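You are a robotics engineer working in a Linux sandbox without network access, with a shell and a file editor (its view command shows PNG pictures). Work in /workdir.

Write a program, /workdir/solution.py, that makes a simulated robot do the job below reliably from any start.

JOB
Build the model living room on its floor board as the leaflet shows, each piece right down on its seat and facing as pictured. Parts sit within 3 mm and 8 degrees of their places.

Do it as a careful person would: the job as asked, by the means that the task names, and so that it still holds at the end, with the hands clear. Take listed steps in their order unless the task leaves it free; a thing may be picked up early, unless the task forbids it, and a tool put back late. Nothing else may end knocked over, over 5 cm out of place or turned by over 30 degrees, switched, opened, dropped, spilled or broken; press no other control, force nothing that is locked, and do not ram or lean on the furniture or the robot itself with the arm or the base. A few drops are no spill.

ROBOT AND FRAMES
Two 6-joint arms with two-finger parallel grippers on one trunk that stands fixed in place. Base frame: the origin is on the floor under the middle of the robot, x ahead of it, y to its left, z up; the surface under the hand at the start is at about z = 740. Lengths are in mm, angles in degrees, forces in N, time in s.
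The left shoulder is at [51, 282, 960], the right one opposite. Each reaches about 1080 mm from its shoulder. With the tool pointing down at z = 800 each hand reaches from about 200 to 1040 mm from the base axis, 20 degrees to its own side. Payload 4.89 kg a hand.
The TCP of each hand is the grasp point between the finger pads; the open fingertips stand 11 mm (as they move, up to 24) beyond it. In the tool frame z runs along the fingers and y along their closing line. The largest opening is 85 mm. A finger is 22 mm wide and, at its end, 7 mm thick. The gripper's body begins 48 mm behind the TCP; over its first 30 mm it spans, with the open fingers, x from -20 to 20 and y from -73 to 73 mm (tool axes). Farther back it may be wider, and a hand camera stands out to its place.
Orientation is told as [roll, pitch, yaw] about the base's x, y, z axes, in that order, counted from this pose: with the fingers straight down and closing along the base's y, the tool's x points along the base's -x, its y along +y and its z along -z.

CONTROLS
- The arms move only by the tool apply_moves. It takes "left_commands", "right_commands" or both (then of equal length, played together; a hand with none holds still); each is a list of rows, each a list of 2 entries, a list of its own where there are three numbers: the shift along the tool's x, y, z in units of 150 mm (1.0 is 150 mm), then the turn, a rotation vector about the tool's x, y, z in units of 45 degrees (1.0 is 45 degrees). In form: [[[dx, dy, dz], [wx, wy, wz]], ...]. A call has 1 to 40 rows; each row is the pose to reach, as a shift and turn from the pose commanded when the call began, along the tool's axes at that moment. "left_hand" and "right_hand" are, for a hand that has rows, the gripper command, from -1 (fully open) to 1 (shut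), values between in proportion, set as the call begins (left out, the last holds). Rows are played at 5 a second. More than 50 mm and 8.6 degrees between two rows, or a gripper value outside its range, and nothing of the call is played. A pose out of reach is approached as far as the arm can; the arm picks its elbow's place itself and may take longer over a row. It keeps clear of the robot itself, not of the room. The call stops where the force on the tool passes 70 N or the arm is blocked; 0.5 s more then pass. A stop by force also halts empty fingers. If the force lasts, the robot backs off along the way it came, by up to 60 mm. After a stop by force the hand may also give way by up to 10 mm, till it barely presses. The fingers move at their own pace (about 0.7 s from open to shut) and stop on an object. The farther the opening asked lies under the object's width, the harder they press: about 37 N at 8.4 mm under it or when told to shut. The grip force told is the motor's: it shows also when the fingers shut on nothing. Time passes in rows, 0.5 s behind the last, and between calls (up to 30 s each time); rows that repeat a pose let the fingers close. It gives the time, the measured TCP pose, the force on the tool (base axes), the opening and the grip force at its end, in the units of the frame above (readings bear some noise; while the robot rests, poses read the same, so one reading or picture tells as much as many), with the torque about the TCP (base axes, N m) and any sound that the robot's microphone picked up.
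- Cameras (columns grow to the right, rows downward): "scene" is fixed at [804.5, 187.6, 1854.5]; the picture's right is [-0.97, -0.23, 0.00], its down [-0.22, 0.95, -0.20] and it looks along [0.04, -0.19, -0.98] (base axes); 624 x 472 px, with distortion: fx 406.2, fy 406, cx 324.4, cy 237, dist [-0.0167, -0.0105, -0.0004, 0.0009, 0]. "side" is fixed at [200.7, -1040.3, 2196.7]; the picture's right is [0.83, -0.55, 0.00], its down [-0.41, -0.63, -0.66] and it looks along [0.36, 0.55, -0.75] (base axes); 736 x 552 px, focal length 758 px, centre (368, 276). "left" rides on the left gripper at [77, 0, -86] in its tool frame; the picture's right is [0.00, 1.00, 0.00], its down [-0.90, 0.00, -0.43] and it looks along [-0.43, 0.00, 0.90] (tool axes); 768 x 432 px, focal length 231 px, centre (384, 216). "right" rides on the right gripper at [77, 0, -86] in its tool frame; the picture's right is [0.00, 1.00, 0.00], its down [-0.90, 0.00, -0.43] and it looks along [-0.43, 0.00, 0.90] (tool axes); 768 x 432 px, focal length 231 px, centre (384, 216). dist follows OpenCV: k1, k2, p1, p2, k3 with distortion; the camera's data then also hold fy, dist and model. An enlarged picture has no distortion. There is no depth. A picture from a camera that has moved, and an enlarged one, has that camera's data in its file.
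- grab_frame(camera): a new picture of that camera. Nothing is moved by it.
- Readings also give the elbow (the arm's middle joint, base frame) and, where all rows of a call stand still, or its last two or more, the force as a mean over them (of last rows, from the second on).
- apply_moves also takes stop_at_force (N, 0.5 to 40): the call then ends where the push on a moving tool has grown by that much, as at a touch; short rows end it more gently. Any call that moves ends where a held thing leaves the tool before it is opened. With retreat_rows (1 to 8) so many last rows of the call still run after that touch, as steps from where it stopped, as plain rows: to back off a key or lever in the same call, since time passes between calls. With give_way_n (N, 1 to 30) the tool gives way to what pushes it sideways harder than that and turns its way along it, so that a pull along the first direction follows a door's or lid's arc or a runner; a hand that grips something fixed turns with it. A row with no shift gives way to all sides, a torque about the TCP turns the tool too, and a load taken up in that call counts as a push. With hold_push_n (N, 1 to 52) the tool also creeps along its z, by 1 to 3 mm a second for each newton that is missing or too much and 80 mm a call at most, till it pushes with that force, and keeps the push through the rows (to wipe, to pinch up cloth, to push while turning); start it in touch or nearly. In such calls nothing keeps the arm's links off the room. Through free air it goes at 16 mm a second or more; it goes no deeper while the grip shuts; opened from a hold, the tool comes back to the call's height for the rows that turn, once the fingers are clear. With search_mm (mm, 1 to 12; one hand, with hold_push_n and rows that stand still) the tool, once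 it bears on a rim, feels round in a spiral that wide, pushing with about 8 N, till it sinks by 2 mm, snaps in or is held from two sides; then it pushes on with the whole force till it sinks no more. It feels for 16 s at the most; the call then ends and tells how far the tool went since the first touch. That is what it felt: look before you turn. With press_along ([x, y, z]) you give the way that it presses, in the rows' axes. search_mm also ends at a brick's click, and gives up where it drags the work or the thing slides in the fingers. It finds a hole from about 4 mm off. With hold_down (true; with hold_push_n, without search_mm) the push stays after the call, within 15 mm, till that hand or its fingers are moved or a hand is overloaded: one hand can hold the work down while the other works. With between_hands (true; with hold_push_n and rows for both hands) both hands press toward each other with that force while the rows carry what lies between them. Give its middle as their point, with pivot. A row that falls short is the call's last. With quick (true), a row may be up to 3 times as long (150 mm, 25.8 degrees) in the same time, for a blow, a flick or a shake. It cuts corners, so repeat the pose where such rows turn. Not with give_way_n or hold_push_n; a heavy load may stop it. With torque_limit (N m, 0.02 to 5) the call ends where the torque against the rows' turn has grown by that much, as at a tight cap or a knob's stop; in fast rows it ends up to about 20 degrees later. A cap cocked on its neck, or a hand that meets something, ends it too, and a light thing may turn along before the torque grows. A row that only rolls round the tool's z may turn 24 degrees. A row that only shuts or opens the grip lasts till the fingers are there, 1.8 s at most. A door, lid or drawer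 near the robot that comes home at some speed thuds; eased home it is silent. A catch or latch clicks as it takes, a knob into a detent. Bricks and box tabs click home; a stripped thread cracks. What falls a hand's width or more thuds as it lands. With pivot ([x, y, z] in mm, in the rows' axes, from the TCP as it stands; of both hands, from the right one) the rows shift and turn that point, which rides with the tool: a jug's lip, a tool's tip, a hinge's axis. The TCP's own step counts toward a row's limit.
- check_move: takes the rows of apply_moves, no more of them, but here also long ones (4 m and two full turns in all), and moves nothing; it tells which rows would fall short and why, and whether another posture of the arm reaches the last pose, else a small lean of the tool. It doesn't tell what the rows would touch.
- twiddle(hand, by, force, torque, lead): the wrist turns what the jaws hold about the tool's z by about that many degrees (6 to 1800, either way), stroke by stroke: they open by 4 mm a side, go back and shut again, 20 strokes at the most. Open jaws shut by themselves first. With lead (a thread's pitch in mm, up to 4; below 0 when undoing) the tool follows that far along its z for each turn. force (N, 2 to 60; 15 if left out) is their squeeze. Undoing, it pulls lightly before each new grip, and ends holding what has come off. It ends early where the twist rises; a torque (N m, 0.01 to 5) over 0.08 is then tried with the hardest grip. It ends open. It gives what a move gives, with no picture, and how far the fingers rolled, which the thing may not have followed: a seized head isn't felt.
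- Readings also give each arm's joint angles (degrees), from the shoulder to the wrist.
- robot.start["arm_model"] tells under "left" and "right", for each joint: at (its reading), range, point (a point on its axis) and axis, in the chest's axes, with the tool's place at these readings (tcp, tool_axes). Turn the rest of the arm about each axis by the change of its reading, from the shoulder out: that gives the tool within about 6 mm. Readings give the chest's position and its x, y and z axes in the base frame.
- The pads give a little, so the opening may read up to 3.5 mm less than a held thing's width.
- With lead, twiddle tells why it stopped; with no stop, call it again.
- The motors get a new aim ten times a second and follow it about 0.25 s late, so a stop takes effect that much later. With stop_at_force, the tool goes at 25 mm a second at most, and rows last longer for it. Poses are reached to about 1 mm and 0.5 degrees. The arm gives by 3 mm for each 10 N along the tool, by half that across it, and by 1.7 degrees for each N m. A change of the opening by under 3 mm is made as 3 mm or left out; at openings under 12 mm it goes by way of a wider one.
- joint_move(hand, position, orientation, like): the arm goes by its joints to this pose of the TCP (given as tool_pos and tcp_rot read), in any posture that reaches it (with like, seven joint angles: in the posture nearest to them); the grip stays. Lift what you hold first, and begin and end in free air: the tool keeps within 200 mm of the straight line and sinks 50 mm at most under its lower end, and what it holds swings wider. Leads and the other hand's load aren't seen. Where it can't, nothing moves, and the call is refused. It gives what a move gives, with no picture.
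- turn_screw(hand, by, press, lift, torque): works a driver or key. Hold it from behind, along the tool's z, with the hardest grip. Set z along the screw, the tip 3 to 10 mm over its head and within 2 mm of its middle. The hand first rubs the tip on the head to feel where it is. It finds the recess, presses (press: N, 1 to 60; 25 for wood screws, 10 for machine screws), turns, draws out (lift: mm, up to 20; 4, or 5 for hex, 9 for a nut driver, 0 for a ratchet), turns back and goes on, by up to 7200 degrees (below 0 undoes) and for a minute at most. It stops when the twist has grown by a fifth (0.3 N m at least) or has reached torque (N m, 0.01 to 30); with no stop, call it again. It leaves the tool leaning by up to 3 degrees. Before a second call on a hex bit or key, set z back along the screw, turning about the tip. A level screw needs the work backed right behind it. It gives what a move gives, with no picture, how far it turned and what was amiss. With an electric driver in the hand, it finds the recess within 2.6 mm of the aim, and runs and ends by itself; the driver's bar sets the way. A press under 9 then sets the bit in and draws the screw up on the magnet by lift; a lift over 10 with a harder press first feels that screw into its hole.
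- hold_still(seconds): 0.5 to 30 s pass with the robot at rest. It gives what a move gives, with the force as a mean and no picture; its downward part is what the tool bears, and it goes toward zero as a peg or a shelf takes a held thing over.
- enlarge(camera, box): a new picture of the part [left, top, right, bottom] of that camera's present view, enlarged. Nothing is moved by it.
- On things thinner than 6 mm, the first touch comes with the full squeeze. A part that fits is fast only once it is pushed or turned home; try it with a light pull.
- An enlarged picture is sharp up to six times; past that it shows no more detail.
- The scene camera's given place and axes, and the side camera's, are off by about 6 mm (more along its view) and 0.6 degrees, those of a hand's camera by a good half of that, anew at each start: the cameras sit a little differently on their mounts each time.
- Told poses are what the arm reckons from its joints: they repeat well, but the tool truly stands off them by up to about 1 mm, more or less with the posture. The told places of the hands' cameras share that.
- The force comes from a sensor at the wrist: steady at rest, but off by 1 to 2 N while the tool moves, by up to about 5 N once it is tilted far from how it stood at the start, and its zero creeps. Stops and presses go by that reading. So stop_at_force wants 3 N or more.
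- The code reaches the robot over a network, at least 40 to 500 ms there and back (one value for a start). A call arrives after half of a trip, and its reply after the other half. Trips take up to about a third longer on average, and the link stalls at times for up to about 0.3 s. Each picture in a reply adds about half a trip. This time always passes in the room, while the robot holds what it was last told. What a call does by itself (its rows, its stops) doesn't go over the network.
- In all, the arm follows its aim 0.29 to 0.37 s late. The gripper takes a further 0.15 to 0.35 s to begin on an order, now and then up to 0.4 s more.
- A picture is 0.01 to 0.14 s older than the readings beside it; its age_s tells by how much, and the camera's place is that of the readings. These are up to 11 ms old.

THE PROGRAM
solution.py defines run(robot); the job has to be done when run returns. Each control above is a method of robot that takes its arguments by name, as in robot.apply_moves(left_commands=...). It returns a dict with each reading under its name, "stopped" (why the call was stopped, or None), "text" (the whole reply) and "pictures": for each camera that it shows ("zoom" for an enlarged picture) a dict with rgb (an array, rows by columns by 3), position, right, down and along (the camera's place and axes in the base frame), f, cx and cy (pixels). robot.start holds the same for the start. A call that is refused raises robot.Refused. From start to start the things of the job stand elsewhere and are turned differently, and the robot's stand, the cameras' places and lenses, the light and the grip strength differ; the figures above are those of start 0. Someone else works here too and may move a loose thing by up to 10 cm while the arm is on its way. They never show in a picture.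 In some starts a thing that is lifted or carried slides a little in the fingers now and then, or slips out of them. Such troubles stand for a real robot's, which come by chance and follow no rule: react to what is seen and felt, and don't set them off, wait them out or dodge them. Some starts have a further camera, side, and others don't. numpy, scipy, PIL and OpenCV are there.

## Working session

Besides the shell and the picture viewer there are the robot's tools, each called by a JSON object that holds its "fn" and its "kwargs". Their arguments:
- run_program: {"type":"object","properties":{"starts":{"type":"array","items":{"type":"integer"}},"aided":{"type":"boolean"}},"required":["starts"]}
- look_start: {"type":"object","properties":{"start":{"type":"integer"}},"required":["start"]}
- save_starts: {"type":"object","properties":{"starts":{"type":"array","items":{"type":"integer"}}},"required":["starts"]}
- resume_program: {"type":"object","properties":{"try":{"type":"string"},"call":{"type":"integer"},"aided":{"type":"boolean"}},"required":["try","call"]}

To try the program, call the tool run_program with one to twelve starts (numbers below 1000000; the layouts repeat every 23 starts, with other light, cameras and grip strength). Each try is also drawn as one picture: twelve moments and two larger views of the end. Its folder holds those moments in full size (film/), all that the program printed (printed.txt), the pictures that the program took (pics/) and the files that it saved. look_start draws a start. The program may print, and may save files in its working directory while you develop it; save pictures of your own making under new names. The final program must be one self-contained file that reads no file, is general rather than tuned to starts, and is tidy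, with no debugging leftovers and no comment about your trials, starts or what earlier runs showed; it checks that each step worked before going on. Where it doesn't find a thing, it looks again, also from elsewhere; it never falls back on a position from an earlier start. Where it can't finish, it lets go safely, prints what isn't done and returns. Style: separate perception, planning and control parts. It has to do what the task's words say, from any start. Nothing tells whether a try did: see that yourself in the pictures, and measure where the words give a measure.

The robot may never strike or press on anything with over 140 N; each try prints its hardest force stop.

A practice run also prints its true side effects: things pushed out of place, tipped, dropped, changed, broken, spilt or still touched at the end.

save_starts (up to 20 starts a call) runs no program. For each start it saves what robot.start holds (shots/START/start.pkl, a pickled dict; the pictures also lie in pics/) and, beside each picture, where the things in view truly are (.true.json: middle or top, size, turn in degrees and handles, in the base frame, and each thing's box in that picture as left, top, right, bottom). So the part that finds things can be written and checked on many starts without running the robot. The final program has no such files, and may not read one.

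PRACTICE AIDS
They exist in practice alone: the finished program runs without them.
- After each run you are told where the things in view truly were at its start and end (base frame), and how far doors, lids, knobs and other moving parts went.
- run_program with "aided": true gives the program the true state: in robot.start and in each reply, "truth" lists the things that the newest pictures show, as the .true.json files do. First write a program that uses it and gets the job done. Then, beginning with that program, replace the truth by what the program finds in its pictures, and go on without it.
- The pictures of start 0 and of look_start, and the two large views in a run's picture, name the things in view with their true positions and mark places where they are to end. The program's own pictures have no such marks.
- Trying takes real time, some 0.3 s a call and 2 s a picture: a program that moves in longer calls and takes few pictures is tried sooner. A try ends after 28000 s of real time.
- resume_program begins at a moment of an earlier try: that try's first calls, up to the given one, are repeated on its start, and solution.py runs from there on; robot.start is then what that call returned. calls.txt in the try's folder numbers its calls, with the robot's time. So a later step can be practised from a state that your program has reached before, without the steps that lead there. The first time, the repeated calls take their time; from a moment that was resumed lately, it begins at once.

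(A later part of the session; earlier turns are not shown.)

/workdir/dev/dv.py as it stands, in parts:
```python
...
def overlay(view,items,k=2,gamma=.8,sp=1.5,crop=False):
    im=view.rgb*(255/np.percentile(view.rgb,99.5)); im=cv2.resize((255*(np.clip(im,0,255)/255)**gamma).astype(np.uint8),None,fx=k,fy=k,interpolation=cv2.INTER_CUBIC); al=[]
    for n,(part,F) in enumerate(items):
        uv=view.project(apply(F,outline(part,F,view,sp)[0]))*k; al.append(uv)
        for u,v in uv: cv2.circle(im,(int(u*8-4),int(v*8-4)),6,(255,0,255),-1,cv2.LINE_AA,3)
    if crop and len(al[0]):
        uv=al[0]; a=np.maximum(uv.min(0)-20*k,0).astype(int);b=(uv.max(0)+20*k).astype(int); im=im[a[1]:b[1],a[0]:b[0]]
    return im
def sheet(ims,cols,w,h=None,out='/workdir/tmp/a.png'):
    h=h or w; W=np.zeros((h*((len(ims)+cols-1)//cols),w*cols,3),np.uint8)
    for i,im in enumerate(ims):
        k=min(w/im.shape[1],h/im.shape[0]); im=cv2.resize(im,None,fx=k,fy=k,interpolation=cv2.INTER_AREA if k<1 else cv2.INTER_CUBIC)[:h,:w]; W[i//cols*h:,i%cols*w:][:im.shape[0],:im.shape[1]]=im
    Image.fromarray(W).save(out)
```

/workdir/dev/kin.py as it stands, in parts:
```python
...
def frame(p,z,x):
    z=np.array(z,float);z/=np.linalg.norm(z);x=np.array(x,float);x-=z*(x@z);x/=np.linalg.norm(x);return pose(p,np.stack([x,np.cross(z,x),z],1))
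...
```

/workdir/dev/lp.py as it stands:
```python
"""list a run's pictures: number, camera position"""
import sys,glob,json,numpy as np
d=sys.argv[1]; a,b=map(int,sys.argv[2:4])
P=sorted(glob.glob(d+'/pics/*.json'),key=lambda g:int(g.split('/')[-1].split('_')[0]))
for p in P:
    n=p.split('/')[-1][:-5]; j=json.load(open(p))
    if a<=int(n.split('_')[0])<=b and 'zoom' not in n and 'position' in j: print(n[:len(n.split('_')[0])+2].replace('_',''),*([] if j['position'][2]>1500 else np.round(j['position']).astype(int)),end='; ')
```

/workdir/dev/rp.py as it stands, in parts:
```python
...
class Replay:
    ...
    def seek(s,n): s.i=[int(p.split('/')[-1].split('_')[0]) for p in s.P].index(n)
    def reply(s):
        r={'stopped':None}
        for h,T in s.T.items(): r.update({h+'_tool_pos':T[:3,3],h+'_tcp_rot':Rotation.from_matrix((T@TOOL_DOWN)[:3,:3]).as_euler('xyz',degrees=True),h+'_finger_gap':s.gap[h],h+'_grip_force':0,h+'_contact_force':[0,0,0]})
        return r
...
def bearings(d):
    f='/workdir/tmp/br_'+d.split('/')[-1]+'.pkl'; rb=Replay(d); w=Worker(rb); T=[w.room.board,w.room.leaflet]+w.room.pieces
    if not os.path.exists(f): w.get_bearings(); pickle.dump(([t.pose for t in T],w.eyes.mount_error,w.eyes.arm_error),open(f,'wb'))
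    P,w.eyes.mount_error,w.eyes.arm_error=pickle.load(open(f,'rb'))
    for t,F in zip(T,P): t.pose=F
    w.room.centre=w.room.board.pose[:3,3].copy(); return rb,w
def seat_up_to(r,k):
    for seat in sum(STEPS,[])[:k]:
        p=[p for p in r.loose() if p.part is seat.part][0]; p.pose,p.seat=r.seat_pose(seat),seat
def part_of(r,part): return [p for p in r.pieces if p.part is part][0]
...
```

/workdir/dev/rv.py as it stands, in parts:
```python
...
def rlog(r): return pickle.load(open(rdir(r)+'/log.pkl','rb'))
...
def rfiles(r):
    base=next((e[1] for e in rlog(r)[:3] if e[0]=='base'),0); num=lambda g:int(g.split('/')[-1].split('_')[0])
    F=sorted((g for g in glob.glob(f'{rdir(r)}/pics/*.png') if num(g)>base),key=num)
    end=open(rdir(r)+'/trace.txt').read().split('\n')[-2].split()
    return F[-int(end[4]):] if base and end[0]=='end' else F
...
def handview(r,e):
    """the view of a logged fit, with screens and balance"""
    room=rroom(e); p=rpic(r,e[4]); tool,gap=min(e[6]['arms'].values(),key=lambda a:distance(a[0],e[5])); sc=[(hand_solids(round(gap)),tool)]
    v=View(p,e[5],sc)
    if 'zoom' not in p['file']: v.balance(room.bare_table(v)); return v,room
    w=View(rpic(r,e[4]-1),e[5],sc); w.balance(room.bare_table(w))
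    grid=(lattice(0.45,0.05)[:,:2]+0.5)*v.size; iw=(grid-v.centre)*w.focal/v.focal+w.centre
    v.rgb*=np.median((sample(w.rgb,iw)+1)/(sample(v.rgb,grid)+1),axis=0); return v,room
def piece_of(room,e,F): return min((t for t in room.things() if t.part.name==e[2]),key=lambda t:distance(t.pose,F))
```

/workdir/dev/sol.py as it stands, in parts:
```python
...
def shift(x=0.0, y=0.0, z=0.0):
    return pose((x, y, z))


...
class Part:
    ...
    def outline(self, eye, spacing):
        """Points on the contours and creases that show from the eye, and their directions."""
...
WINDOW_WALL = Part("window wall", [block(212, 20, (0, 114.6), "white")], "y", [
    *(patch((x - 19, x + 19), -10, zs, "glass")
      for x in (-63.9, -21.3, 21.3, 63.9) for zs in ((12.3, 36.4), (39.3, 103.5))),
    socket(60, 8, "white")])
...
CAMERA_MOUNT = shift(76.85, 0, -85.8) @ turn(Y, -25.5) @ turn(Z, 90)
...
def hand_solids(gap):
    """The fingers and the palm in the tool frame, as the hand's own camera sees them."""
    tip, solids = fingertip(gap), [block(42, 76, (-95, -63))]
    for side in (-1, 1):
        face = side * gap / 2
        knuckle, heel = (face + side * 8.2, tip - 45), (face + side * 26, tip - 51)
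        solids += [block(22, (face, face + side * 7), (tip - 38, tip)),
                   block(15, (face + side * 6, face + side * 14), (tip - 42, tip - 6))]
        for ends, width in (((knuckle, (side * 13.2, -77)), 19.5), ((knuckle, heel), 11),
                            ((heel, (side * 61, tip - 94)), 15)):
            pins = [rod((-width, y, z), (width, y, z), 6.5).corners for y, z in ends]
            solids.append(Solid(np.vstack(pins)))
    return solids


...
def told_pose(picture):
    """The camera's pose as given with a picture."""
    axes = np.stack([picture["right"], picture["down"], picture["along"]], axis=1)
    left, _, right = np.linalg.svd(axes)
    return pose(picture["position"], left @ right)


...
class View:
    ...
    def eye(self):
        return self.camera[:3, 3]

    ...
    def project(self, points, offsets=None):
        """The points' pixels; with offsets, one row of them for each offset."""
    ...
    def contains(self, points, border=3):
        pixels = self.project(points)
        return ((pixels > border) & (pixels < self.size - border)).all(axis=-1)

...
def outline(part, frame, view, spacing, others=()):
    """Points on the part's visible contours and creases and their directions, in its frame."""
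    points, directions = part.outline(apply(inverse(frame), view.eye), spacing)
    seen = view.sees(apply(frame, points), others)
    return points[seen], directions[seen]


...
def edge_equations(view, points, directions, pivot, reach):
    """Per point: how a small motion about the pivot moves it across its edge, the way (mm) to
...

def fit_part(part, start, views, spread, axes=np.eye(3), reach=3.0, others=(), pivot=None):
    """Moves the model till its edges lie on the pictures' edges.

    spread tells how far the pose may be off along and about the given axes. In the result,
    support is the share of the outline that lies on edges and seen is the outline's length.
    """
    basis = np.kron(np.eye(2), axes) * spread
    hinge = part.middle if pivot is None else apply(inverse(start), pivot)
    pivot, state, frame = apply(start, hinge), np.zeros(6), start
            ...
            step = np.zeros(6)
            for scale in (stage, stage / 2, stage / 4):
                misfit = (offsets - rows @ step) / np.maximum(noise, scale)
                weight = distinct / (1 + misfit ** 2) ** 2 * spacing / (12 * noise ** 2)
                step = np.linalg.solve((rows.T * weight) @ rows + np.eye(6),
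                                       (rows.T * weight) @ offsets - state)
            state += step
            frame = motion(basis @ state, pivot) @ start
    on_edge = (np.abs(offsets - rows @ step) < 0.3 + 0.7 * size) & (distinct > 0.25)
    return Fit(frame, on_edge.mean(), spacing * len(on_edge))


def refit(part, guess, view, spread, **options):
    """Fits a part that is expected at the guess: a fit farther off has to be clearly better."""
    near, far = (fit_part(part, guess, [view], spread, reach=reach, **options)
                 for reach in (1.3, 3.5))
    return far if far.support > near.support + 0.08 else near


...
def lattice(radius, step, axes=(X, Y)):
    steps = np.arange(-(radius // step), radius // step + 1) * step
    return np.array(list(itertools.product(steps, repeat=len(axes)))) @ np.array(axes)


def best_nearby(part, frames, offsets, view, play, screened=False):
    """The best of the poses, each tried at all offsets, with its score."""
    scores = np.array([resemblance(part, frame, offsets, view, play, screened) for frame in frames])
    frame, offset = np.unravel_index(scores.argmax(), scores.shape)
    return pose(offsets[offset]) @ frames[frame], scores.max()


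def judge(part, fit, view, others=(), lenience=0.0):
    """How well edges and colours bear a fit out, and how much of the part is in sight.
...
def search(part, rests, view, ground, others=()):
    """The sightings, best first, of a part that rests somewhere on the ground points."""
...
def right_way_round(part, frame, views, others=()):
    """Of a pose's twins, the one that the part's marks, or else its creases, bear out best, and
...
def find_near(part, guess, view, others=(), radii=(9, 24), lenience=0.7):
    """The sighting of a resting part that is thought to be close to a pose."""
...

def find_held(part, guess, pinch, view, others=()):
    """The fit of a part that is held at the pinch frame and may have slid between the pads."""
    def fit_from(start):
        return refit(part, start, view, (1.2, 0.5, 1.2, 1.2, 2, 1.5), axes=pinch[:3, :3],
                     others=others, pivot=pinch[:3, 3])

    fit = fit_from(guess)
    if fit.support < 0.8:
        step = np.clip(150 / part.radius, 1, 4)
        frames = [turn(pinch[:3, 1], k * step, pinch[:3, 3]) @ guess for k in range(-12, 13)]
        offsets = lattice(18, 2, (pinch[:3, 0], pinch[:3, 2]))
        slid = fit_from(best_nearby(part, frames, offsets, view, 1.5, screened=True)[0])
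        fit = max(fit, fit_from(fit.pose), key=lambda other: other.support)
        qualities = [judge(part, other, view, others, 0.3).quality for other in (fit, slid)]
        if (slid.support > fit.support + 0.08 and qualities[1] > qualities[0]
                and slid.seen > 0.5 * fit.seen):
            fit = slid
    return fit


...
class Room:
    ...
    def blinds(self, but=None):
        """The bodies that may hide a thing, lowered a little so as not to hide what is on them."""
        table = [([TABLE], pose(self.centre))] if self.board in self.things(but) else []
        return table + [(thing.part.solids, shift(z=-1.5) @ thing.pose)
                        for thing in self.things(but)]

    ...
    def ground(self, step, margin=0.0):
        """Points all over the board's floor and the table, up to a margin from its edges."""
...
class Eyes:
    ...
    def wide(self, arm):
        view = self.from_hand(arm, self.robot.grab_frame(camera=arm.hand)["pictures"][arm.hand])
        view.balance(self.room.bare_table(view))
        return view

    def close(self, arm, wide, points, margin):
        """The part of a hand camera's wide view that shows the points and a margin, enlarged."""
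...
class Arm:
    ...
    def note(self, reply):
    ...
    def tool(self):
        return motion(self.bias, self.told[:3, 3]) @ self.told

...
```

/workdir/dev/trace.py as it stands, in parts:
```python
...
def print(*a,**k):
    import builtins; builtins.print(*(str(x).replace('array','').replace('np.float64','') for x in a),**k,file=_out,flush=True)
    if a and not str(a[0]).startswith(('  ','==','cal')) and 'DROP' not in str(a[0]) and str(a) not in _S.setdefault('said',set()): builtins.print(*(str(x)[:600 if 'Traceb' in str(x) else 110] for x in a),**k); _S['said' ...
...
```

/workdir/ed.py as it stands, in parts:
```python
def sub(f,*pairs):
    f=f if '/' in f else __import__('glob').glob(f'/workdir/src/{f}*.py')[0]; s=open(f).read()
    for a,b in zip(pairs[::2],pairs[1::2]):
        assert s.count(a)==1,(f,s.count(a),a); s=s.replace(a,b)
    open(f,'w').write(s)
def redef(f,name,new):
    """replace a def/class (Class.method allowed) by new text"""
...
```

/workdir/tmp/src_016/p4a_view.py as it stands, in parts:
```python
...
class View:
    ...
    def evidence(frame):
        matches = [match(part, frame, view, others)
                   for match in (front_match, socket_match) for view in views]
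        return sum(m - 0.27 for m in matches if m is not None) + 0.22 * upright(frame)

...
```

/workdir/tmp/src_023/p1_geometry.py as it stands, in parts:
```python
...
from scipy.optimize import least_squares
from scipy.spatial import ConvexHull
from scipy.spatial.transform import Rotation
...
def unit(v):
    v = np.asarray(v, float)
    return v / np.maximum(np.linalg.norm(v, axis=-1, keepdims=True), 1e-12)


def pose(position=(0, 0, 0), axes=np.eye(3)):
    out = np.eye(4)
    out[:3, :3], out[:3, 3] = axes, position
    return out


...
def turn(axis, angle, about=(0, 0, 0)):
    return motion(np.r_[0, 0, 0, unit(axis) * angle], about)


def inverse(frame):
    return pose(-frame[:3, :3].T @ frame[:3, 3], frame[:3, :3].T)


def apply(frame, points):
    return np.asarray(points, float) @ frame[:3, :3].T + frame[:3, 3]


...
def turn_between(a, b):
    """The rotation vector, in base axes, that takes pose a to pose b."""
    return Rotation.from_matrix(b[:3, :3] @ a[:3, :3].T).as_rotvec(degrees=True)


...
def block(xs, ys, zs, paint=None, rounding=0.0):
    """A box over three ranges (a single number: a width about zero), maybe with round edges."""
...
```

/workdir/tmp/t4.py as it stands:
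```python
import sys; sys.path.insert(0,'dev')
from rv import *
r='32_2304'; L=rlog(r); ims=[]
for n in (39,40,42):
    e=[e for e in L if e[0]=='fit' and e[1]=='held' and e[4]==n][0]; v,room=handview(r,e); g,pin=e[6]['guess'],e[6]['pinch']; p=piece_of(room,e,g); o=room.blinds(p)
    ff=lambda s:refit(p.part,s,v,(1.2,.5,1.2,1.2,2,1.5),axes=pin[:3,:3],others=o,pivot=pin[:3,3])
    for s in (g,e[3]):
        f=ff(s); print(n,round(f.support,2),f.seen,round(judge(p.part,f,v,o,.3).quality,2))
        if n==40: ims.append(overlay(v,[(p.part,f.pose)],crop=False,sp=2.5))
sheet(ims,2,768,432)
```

View /workdir/tmp/a.png

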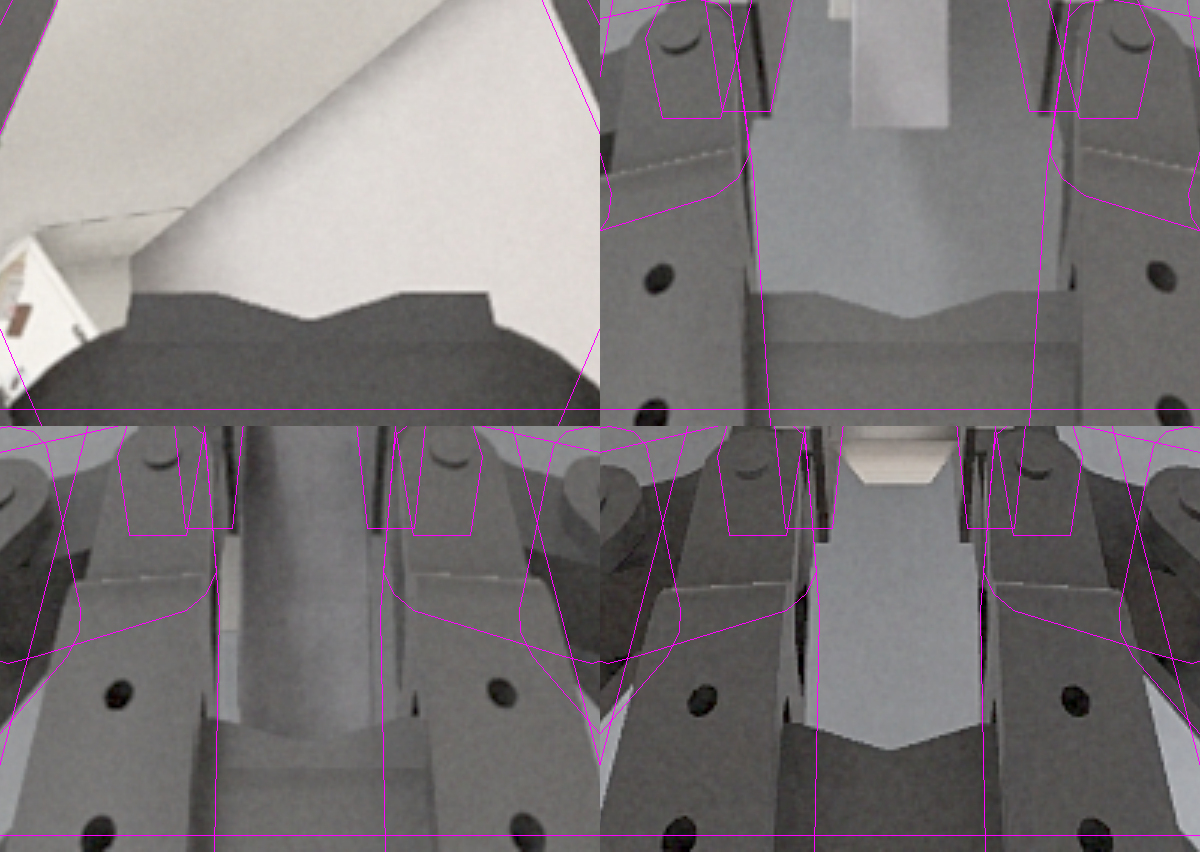

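```bash
cd /workdir && head -20 src/p1_geometry.py && cat > tmp/e1.py <<'EOF'
from ed import *
sub('p3',"[block(42, 76, (-95, -63))]","[block(62, 76, (-95, -61))]")
sub('p4a','''def find_held(part''','''def evidence(part, frame, rival, view, others=()):
    """Where a pose's outline differs from a rival's: the length on edges less the length off."""
    points, directions = outline(part, frame, view, 1.0, others)
    rival_points = apply(rival, outline(part, rival, view, 1.0, others)[0])
    if not (len(points) and len(rival_points)):
        return 0.0
    points, directions = apply(frame, points), directions @ frame[:3, :3].T
    _, offsets, distinct, size = edge_equations(view, points, directions, frame[:3, 3], 0.8)
    apart = size * KDTree(view.project(rival_points)).query(view.project(points))[0] > 1.2
    lengths = np.linalg.norm(np.cross(directions, unit(points - view.eye)), axis=1)
    return np.where(on_edges(offsets, distinct, size), lengths, -lengths)[apart].sum()


def find_held(part''','''    on_edge = (np.abs(offsets - rows @ step) < 0.3 + 0.7 * size) & (distinct > 0.25)
''','''    on_edge = on_edges(offsets - rows @ step, distinct, size)
''','''def fit_part(part''','''def on_edges(offsets, distinct, size):
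    return (np.abs(offsets) < 0.3 + 0.7 * size) & (distinct > 0.25)


def fit_part(part''')
sub('p1',"import ConvexHull","import ConvexHull, KDTree")
EOF
PYTHONPATH=. python3 tmp/e1.py; python3 build.py; cat > tmp/t6.py <<'EOF'
import sys; sys.path.insert(0,'dev')
from rv import *
import re
np.set_printoptions(precision=0,suppress=True)
for d in sys.argv[1:]:
    r=d.split('/')[-1].replace('start','').lstrip('0'); want=[]
    for l in open(d+'/trace.txt'):
        m=re.match(r' +held p(\d+) s([\d.]+) len\d+ \[([^\]]*)\]',l)
        if m and (float(m[2])<.8 or np.abs(np.array(m[3].split(),float)).max()>3): want.append(int(m[1]))
    L=rlog(r)
    for e in L:
        if e[0]=='fit' and e[1]=='held' and e[4] in want:
            try: v,room=handview(r,e)
            except Exception as x: continue
            g,pin=e[6]['guess'],e[6]['pinch']; p=piece_of(room,e,g); o=room.blinds(p); part=p.part
            ff=lambda s:refit(part,s,v,(1.2,.5,1.2,1.2,2,1.5),axes=pin[:3,:3],others=o,pivot=pin[:3,3])
            f=ff(g)
            if f.support>=.8: continue
            step=np.clip(150/part.radius,1,4); fr=[turn(pin[:3,1],k*step,pin[:3,3])@g for k in range(-12,13)]
            s=ff(best_nearby(part,fr,lattice(18,2,(pin[:3,0],pin[:3,2])),v,1.5,screened=True)[0]); f=max(f,ff(f.pose),key=lambda a:a.support)
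            q=[judge(part,a,v,o,.3).quality for a in(f,s)]; old=s.support>f.support+.08 and q[1]>q[0] and s.seen>.5*f.seen
            D=inverse(pin)@s.pose@inverse(f.pose)@pin
            print('OLD' if old else 'no',r,e[4],part.name,f's{f.support:.2f}/{s.support:.2f} q{q[0]:.2f}/{q[1]:.2f} E {evidence(part,f.pose,s.pose,v,o):.0f} {evidence(part,s.pose,f.pose,v,o):.0f}',np.r_[D[[0,2],3],turn_between(np.eye(4),D)[1]],flush=True)
EOF
export OMP_NUM_THREADS=1; ls -d runs/{016,017,019,022,032}_* | while read d; do [ -f $d/log.pkl ] && [ -d $d/pics ] && echo $d; done | xargs -P 2 -n 4 python3 tmp/t6.py > tmp/held.txt 2>&1; wc -l tmp/held.txt; grep -v "^no" tmp/held.txt | cut -c1-120
```

```text
"""Builds the model living room on its floor board.

Sections: geometry, the kit, the robot's model, perception, planning, control, the job.
Lengths are in mm and angles in degrees; poses are 4 x 4 matrices in the base frame.
"""
import contextlib
import copy
import functools
import itertools
from collections import namedtuple

import cv2
import numpy as np
from scipy.optimize import least_squares
from scipy.spatial import ConvexHull
from scipy.spatial.transform import Rotation

# ======================================================================================
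# Geometry
# ======================================================================================
111 tmp/held.txt
OLD 16_36 256 sideboard s0.03/0.59 q0.02/0.45 E -118 31 [19. -7.  5.]
OLD 16_36 257 sideboard s0.59/0.90 q0.46/0.89 E -18 33 [19. 12. -4.]
OLD 19_39 496 lamp stand s0.63/0.73 q0.57/0.68 E -49 24 [-3. 11. -0.]
OLD 22_106 218 side table s0.45/0.63 q0.34/0.46 E -32 20 [-5. 17. -4.]
OLD 32_2304 46 fireplace wall s0.74/0.87 q0.50/0.58 E -27 14 [-3. -3. -2.]
OLD 22_112 146 trunk s0.74/0.93 q0.60/0.84 E 51 116 [-7.  9.  3.]
OLD 22_112 356 window wall s0.49/0.80 q0.38/0.66 E -165 7 [-10.   5.   3.]
```

```bash
cd /workdir && python3 - <<'EOF'
import re
for l in open('tmp/held.txt'):
    m=re.search(r'E (-?\d+) (-?\d+) \[([^\]]*)',l)
    if l.startswith('no') and m and (int(m[2])>max(int(m[1]),0) or 'wall' in l and max(abs(float(x)) for x in m[3].split())>2): print(l[3:].strip())
EOF
python3 dev/rv.py 16_36:256 257 19_39:496 22_106:218 22_112:146 356; cat > tmp/t7.py <<'EOF'
import sys; sys.path.insert(0,'dev')
from rp import *
np.set_printoptions(precision=1,suppress=True)
print([p.split('/')[-1] for p in Replay('/workdir/runs/023_start2301').P if 535<int(p.split('/')[-1][:3])<556])
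EOF
python3 tmp/t7.py
```

```text
16_37 427 armchair s0.74/0.69 q0.64/0.60 E -1 3 [ 2.  2. 10.]
16_37 428 armchair s0.66/0.71 q0.57/0.63 E 27 51 [0. 4. 7.]
16_37 560 armchair s0.77/0.58 q0.62/0.47 E 19 31 [0. 4. 6.]
19_51 469 fireplace wall s0.78/0.37 q0.62/0.29 E 105 -124 [ 18.  11. -10.]
32_2304 41 fireplace wall s0.80/0.72 q0.55/0.48 E 9 -11 [-6. -3.  3.]
32_2304 42 fireplace wall s0.78/0.85 q0.52/0.56 E -22 20 [-6. -4.  2.]
32_2304 44 fireplace wall s0.79/0.84 q0.50/0.53 E -4 9 [-4. -3. -0.]
32_2304 48 fireplace wall s0.76/0.79 q0.52/0.53 E -15 -8 [-4. -2. -0.]
['537_right.png', '538_zoom.png', '541_left.png', '542_zoom.png', '544_left.png', '545_zoom.png', '549_left.png', '551_left.png', '552_zoom.png', '554_left.png', '555_zoom.png']
```

View /workdir/tmp/a.png

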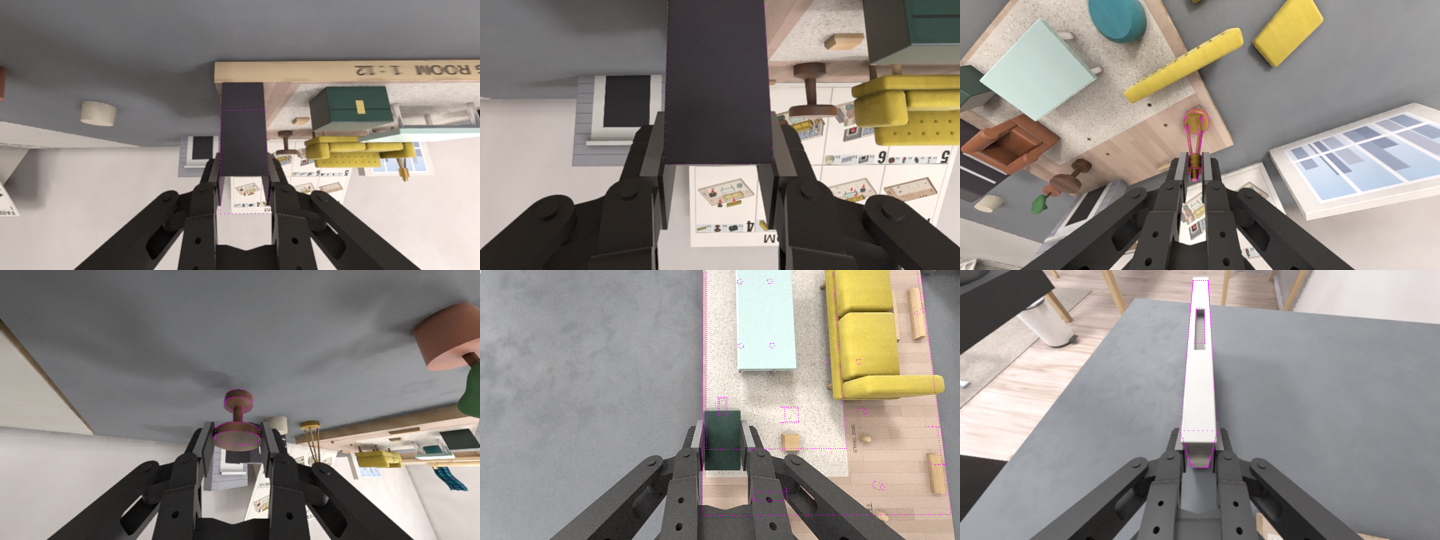

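```bash
cd /workdir && cat > tmp/t7.py <<'EOF'
import sys; sys.path.insert(0,'dev')
from rp import *
np.set_printoptions(precision=1,suppress=True)
rb,w=bearings('/workdir/runs/023_start2301'); r=w.room
r.board.pose=shift(-9,12)@turn(Z,-1,r.board.pose[:3,3])@r.board.pose
seat_up_to(r,15); p=part_of(r,WINDOW_WALL); arm=w.arms['left']; part=p.part
def at(n,gap):
    rb.seek(n); q=rb.load(rb.P[rb.i]); rb.T['left']=told_pose(q)@inverse(CAMERA_MOUNT); rb.gap['left']=gap; arm.note(rb.reply()); return w.eyes.wide(arm)
v=at(541,85); g=r.ground(3); g=g[v.contains(g)&(np.linalg.norm(g[:,:2]-v.eye[:2],axis=1)<300)]; s=search(part,[np.eye(4)],v,g,r.blinds(p))[0]; c=w.eyes.close(arm,v,p.corners,1); p.pose=right_way_round(part,find_near(part,s.pose,c,r.blinds(p)).pose,[c],r.blinds(p))[0]; print(p.pose[:3,3])
v=at(549,20); load=inverse(arm.tool)@shift(z=18)@p.pose; ims=[]
def go(v,g,n):
    pin=arm.tool@shift(z=10); o=r.blinds(p)
    ff=lambda s:refit(part,s,v,(1.2,.5,1.2,1.2,2,1.5),axes=pin[:3,:3],others=o,pivot=pin[:3,3])
    f=ff(g); step=np.clip(150/part.radius,1,4); fr=[turn(pin[:3,1],k*step,pin[:3,3])@g for k in range(-12,13)]
    s=ff(best_nearby(part,fr,lattice(18,2,(pin[:3,0],pin[:3,2])),v,1.5,screened=True)[0]); q=[judge(part,a,v,o,.3).quality for a in(f,s)]
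    res=find_held(part,g,pin,v,o); loc=lambda F:(lambda D:np.r_[D[[0,2],3],turn_between(np.eye(4),D)[1]])(inverse(pin)@F@inverse(g)@pin)
    print(n,f's{f.support:.2f}/{s.support:.2f} len{f.seen}/{s.seen} q{q[0]:.2f}/{q[1]:.2f} E {evidence(part,f.pose,s.pose,v,o):.0f} {evidence(part,s.pose,f.pose,v,o):.0f}',loc(s.pose),loc(res.pose))
    ims.append(overlay(v,[(part,res.pose)],crop=False,sp=2.5)); return res.pose
load=inverse(arm.tool)@go(v,arm.tool@load,549)
for n in(551,554):
    v=at(n,20); F=go(v,arm.tool@load,n); c=w.eyes.close(arm,v,p.corners,1); load=inverse(arm.tool)@go(c,F,n+1)
sheet(ims[1:],2,768,432)
EOF
python3 tmp/t7.py
```

```text
[807.2 315.  740.6]
549 s0.23/0.68 len317.5/390.0 q0.20/0.68 E -114 123 [-6.4 18.4  0.1] [-6.4 18.4  0.1]
551 s0.65/0.79 len395.0/352.5 q0.65/0.79 E -17 25 [-2.2  5.7  8.5] [-2.2  5.7  8.5]
552 s0.77/0.77 len355.0/355.0 q0.76/0.76 E 0 0 [-0.2 -0.1 -0. ] [-0.2 -0.1 -0. ]
554 s0.78/0.78 len327.5/327.5 q0.77/0.77 E 0 0 [-0.  0. -0.] [-0.  0. -0.]
555 s0.76/0.76 len330.0/330.0 q0.75/0.75 E 0 0 [-0.   0.1 -0. ] [-0.   0.1 -0. ]
```

View /workdir/tmp/a.png

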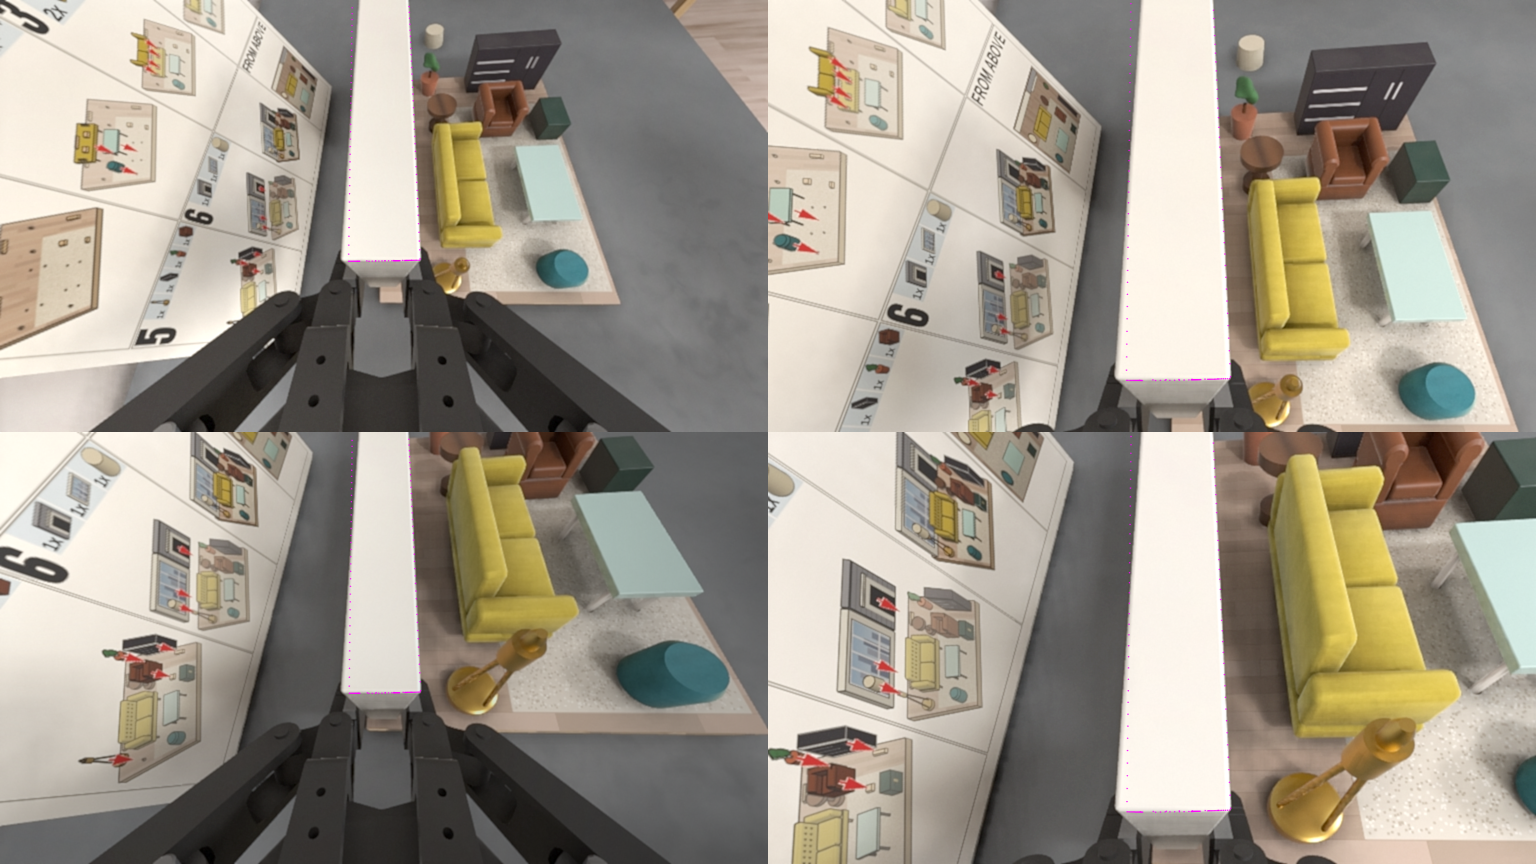

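```bash
cd /workdir && python3 dev/lp.py runs/023_start2301 540 556; sed -n 500,510p runs/023_start2301/calls.txt | tr '\n' ';'; cat >> tmp/t7.py <<'EOF'
ims=[]
v=at(541,85); ims.append(overlay(v,[(part,p.pose)],crop=False,sp=2.5))
v=at(544,38); ims.append(overlay(v,[(part,p.pose)],crop=False,sp=2.5)); c=w.eyes.close(arm,v,p.corners,1);ims.append(overlay(c,[(part,p.pose)],crop=False,sp=2.5))
v=at(549,20); ims.append(overlay(v,[(part,shift(z=18)@p.pose)],crop=False,sp=2.5)); G=inverse(shift(z=18)@p.pose)@arm.tool; print(apply(G,24.4*Z),G[:3,2]*100)
sheet(ims,2,768,432)
EOF
python3 tmp/t7.py | tail -1
```

```text
541l 635 316 1032; 544l 807 467 935; 549l 807 427 914; 551l 963 122 1044; 554l 963 125 935; 500 911.6 s apply_moves;501 911.7 s grab_frame;502 911.8 s enlarge;503 918.4 s apply_moves;504 918.4 s grab_frame;505 918.6 s enlarge;506 922.0 s apply_moves;507 924.0 s apply_moves;508 925.3 s apply_moves;509 925.3 s grab_frame;510 929.9 s apply_moves;[-88.6  -0.6  23.6] [ 70.5   0.3 -71. ]
```

View /workdir/tmp/a.png

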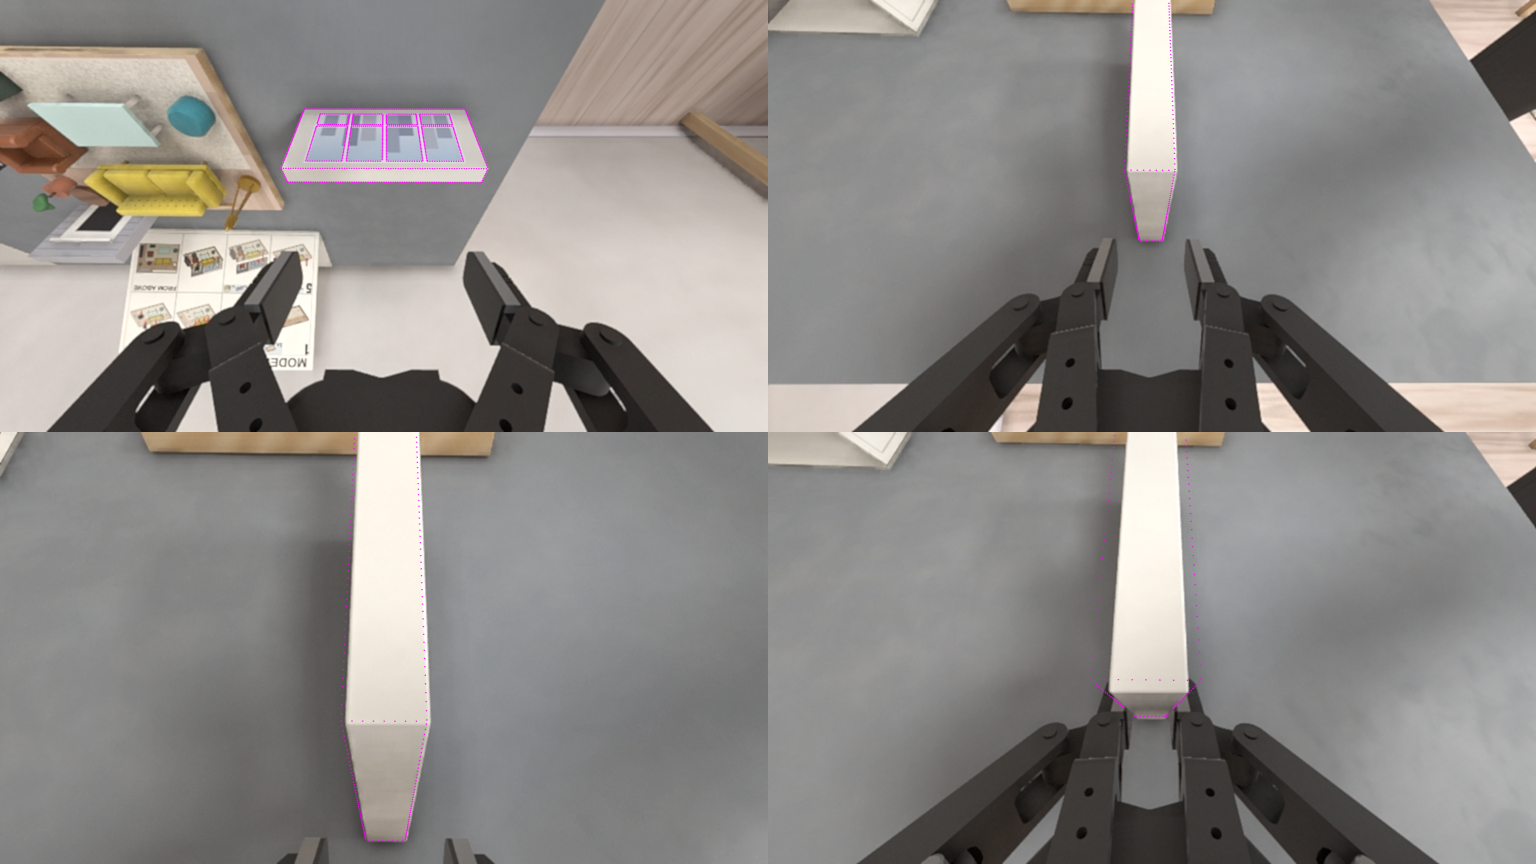

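```bash
cd /workdir && python3 - <<'EOF'
s=open('tmp/t7.py').read()
s=s[:s.index('def go(')]+'''
g=arm.tool@load; pin=arm.tool@shift(z=10); o=r.blinds(p); R=[]
loc=lambda F:(lambda D:np.r_[D[:3,3],turn_between(np.eye(4),D)])(inverse(pin)@F@inverse(g)@pin)
t=time.time()
for a,x,z in itertools.product(range(-12,13,4),range(-12,13,4),range(-4,17,4)):
    f=refit(part,pin@shift(x,0,z)@turn(Y,a)@inverse(pin)@g,v,(1.2,.5,1.2,1.2,2,1.5),axes=pin[:3,:3],others=o,pivot=pin[:3,3]); R.append(f)
print((time.time()-t)/len(R))
R.sort(key=lambda f:-f.support)
for f in R[:12]: print(round(f.support,2),f.seen,loc(f.pose))
sheet([overlay(v,[(part,f.pose)],crop=False,sp=1) for f in R[:2]],2,768,432)
'''
open('tmp/t8.py','w').write(s)
EOF
python3 tmp/t8.py
```

```text
[807.2 315.  740.6]
0.043678680244757205
0.92 387.5 [-12.    0.6  12.3  -0.1  -0.4  -0.2]
0.91 390.0 [-12.    0.6  12.3  -0.1  -0.4  -0.2]
0.9 387.5 [-12.    0.6  12.3  -0.1  -0.4  -0.2]
0.88 390.0 [-12.    0.6  12.3  -0.1  -0.4  -0.2]
0.87 390.0 [-11.9   0.6  12.1  -0.1  -0.5  -0.2]
0.87 390.0 [-11.8   0.5  12.1  -0.1  -0.5  -0.2]
0.86 387.5 [-12.    0.5  12.6  -0.   -0.3  -0.2]
0.86 387.5 [-11.8   0.6  12.2  -0.1  -0.4  -0.2]
0.86 385.0 [-12.1   0.4  12.8   0.   -0.2  -0.1]
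0.86 385.0 [-11.7   0.6  11.8  -0.1  -0.5  -0.2]
0.86 390.0 [-11.9   0.5  11.9  -0.   -0.7  -0.2]
0.86 387.5 [-12.1   0.4  12.7   0.   -0.2  -0.1]
```

```bash
cd /workdir && cp tmp/src_023/p4a_view.py tmp/src_023/p1_geometry.py src/ && cat > tmp/e1.py <<'EOF'
from ed import *
redef('p4a','find_held','''def find_held(part, guess, pinch, view, others=()):
    """The fit of a part that is held at the pinch frame and may have slid between the pads."""
    def fit_from(start):
        return refit(part, start, view, (1.2, 0.5, 1.2, 1.2, 2, 1.5), axes=pinch[:3, :3],
                     others=others, pivot=pinch[:3, 3])

    def evidence(other):
        return other.seen * (other.support - 0.5)

    fit = fit_from(guess)
    if fit.support < 0.8:
        fit = max(fit, fit_from(fit.pose), key=lambda other: other.support)
        step, down = np.clip(150 / part.radius, 1, 4), unit(pinch[2, 1] * pinch[:3, 1] - Z)
        frames = [turn(pinch[:3, 1], k * step, pinch[:3, 3]) @ guess for k in range(-12, 13)]
        offsets = lattice(16, 2, (pinch[:3, 0], pinch[:3, 2])) + 8 * down
        starts = [best_nearby(part, frames, offsets, view, 1.5, screened=True)[0],
                  *(pose(way * down) @ guess for way in range(4, 45, 4))]
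        slid = fit_from(max(map(fit_from, starts), key=evidence).pose)
        qualities = [judge(part, other, view, others, 0.3).quality for other in (fit, slid)]
        if (slid.support > fit.support + 0.08 and qualities[1] > qualities[0]
                and evidence(slid) > evidence(fit)):
            fit = slid
    return fit
''')
EOF
PYTHONPATH=. python3 tmp/e1.py; python3 build.py; python3 tmp/t4.py; python3 tmp/t7.py | cut -c1-4,50-; cat > tmp/t6.py <<'EOF'
import sys; sys.path.insert(0,'dev')
from rv import *
import re
np.set_printoptions(precision=0,suppress=True)
for d in sys.argv[1:]:
    r=d.split('/')[-1].replace('start','').lstrip('0'); want={}
    for l in open(d+'/trace.txt'):
        m=re.match(r' +held p(\d+) s([\d.]+) len\d+ \[([^\]]*)\]',l)
        if m and (float(m[2])<.8 or np.abs(np.array(m[3].split(),float)).max()>3): want[int(m[1])]=m[2]
    L=rlog(r)
    for e in L:
        if e[0]=='fit' and e[1]=='held' and e[4] in want:
            try: v,room=handview(r,e)
            except Exception as x: continue
            g,pin=e[6]['guess'],e[6]['pinch']; p=piece_of(room,e,g); o=room.blinds(p); part=p.part
            f=find_held(part,g,pin,v,o); loc=lambda F:(lambda D:np.r_[D[[0,2],3],turn_between(np.eye(4),D)[1]])(inverse(pin)@F@inverse(g)@pin)
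            print('X' if max(np.abs(loc(f.pose)).max(),np.abs(loc(e[3])).max())>3.5 else 'no',r,e[4],part.name,'was',want[e[4]],loc(e[3]),f'now {f.support:.2f}',loc(f.pose),'down',-10*pin[2,[0,2]],flush=True)
EOF
export OMP_NUM_THREADS=1; ls -d runs/{016,017,019,022,032}_* | while read d; do [ -f $d/log.pkl ] && [ -d $d/pics ] && echo $d; done | xargs -P 2 -n 4 python3 tmp/t6.py > tmp/held.txt 2>&1; wc -l tmp/held.txt; grep -v "^no" tmp/held.txt | cut -c1-120
```

```text
39 0.92 207.5 0.64
39 0.92 207.5 0.64
40 0.95 210.0 0.64
40 0.83 232.5 0.58
42 0.76 282.5 0.51
42 0.85 252.5 0.56
[807
168 tmp/held.txt
X 16_36 256 sideboard was 0.59 [19. -7.  5.] now 0.60 [22. -4.  6.] down [8. 6.]
X 16_36 257 sideboard was 0.90 [19. 11. -4.] now 0.95 [20. 11. -4.] down [8. 6.]
X 16_30 73 sofa base was 0.85 [-1.  5.  1.] now 0.86 [-1.  5.  1.] down [-2. 10.]
X 16_34 265 lamp stand was 0.79 [0. 1. 0.] now 0.88 [-0.  5. -0.] down [-5.  8.]
X 19_39 48 coffee table was 0.97 [0. 5. 0.] now 0.97 [0. 5. 0.] down [-0. 10.]
X 19_39 253 trunk was 0.96 [ 2.  5. -6.] now 0.96 [ 2.  5. -6.] down [ 2. 10.]
X 19_39 496 lamp stand was 0.72 [-4. 12.  0.] now 0.79 [ 1.  6. -1.] down [ 2. 10.]
X 19_56 155 seat cushion was 0.91 [-1.  0.  4.] now 0.93 [-1.  0.  4.] down [ 1. 10.]
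X 19_56 301 sideboard was 0.92 [ 0.  1. -4.] now 0.90 [ 0. -1. -1.] down [-6.  8.]
X 19_51 46 sofa base was 0.84 [ 0.  1. -4.] now 0.84 [ 0.  1. -4.] down [ 2. 10.]
X 32_2304 40 fireplace wall was 0.83 [13. 17.  5.] now 0.95 [-1.  1.  1.] down [-6.  8.]
X 22_106 218 side table was 0.63 [-8. 16. -6.] now 0.56 [-11.  21.  -3.] down [6. 8.]
X 32_2304 42 fireplace wall was 0.85 [-6. -4.  2.] now 0.78 [ 0. -0. -0.] down [-6.  8.]
X 32_2304 46 fireplace wall was 0.74 [ 1. -0.  2.] now 0.88 [-4. -3.  2.] down [-6.  8.]
X 22_106 221 side table was 0.93 [  7. -11.  -6.] now 0.93 [  7. -11.  -6.] down [6. 8.]
X 22_110 181 trunk was 0.96 [ 1.  4. -3.] now 0.96 [ 1.  4. -3.] down [ 0. 10.]
X 22_110 269 tree was 0.97 [-0. -0. -5.] now 0.97 [-0. -0. -5.] down [-8.  6.]
X 22_112 104 sofa arm was 0.70 [-0.  0.  0.] now 0.79 [-5.  6.  0.] down [-6.  8.]
X 22_112 146 trunk was 0.93 [-7.  9.  3.] now 0.94 [-7.  9.  2.] down [-5.  9.]
X 22_112 356 window wall was 0.80 [-11.   7.  -3.] now 0.93 [-17.   9.  -0.] down [-8.  6.]
X 22_112 357 window wall was 0.89 [-4.  0.  2.] now 0.89 [-4.  0.  2.] down [5. 8.]Traceback (most recent call last):
  File "/workdir/tmp/t7.py", line 19, in <module>
    load=inverse(arm.tool)@go(v,arm.tool@load,549)
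                           ~~^^^^^^^^^^^^^^^^^^^^^
  File "/workdir/tmp/t7.py", line 17, in go
    print(n,f's{f.support:.2f}/{s.support:.2f} len{f.seen}/{s.seen} q{q[0]:.2f}/{q[1]:.2f} E {evidence(part,f.pose,s.pose,v,o):.0f} {evidence(part,s.pose,f.pose,v,o):.0f}',loc(s.pose),loc(res.pose))
                                                                                              ^^^^^^^^
NameError: name 'evidence' is not defined
```

```bash
cd /workdir && sed -i 's/ E {evidence(part,f.pose,s.pose,v,o):.0f} {evidence(part,s.pose,f.pose,v,o):.0f}/ -> {res.support:.2f}/' tmp/t7.py && python3 tmp/t7.py | cut -c1-4,42-; grep -A7 "held p265 " runs/016_start34/trace.txt | cut -c1-70; grep -B1 -A6 "held p104 " runs/022_start112/trace.txt | cut -c1-70; grep -B3 -A4 "held p218 " runs/022_start106/trace.txt | cut -c1-110;  python3 dev/rv.py -c 16_34:265 22_112:104 22_106:218 221
```

```text
[807
549 -> 0.90 [-6.4 18.4  0.1] [-12.   12.3  -0.4]
551 -> 0.92 [1.5 3.6 3.3] [-0.   0.1  0.2]
552 -> 0.88 [-0.1 -0.2 -0.2] [-0.1 -0.2 -0.2]
554 -> 0.88 [0.1 0.9 0.9] [0.1 0.  0.2]
555 -> 0.88 [-0.1  0.7  0.4] [ 0.   0.  -0.2]
[-88
   held p265 s0.79 len493 [ 0.1 -0.1  0.8  0.3  0.3 -1.3] gap [(13.3, 
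   held p266 s0.79 len505 [ 0.4  0.4  0.1 -0.5 -0.8 -1.1] gap [(13.0, 
   held p267 s0.73 len546 [ 0.0  0.0 -0.3 -0.2 -0.2 -0.2] gap [(13.0, 
   board s0.57 len582 [0.3 0.6 0.3]
   lower -0.1 off [ 0.5  0.1 -0.1 -0.1 -0.3  0.5] F [ 1.3  1.7 -0.9]
   near p269 lamp stand q0.90 sh1.00 [-0.6  0.2 16.7]
   plan [864.2 256.1]  l w13 o31/24 tilt10 tip[ 0.7 -1.3 68.0] skew0 l
   near p271 lamp stand q0.89 sh1.00 [ 0.3 -0.3 -0.1]
   held p103 s0.96 len115 [ 0.1  0.0  0.2 -0.0  0.0 -0.0] gap [(58.0, 
   held p104 s0.70 len115 [-0.4 -0.0  0.2 -0.0  0.1 -0.0] gap [(58.0, 
   held p105 s1.00 len115 [ 0.2  0.0 -0.1 -0.1 -0.1  0.0] gap [(58.0, 
   near p104 floor board q0.84 sh0.44 [0.0 0.3 0.0]
   near p104 floor board q0.84 sh0.44 [ 1.0 -0.7  0.0]
   board s0.84 len1482 [-0.0 -0.3  0.1]
   held p106 s0.88 len115 [-0.4  0.0  0.3  0.0  0.1 -0.1] gap [(58.0, 
   held p107 s1.00 len115 [ 0.4  0.0 -0.3 -0.0 -0.1  0.0] gap [(58.0, 
     from [ 0.1 -1.0  0.2] to [0.0 0.0 1.0]
   near p216 side table q0.90 sh1.00 [0.2 0.1 0.1]
   held p217 s0.85 len331 [ 0.2  0.1  0.2  0.1  0.3 -0.1] gap [(39.4, 25)]
   held p218 s0.63 len332 [-7.7 -0.2 15.6 -0.3 -6.5  0.8] gap [(39.4, 25)]
   held p219 s0.60 len329 [ 0.5 -0.2 -0.9 -0.2 -0.0  0.6] gap [(39.4, 25)]
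   board s0.46 len1315 [0.0 0.0 0.0]
   held p220 s0.62 len329 [ 0.1  0.1 -0.1 -0.0 -0.3 -0.1] gap [(39.4, 24)]
   held p221 s0.93 len321 [  7.4   0.2 -10.7   0.1  -5.7  -0.1] gap [(39.4, 24)]
```

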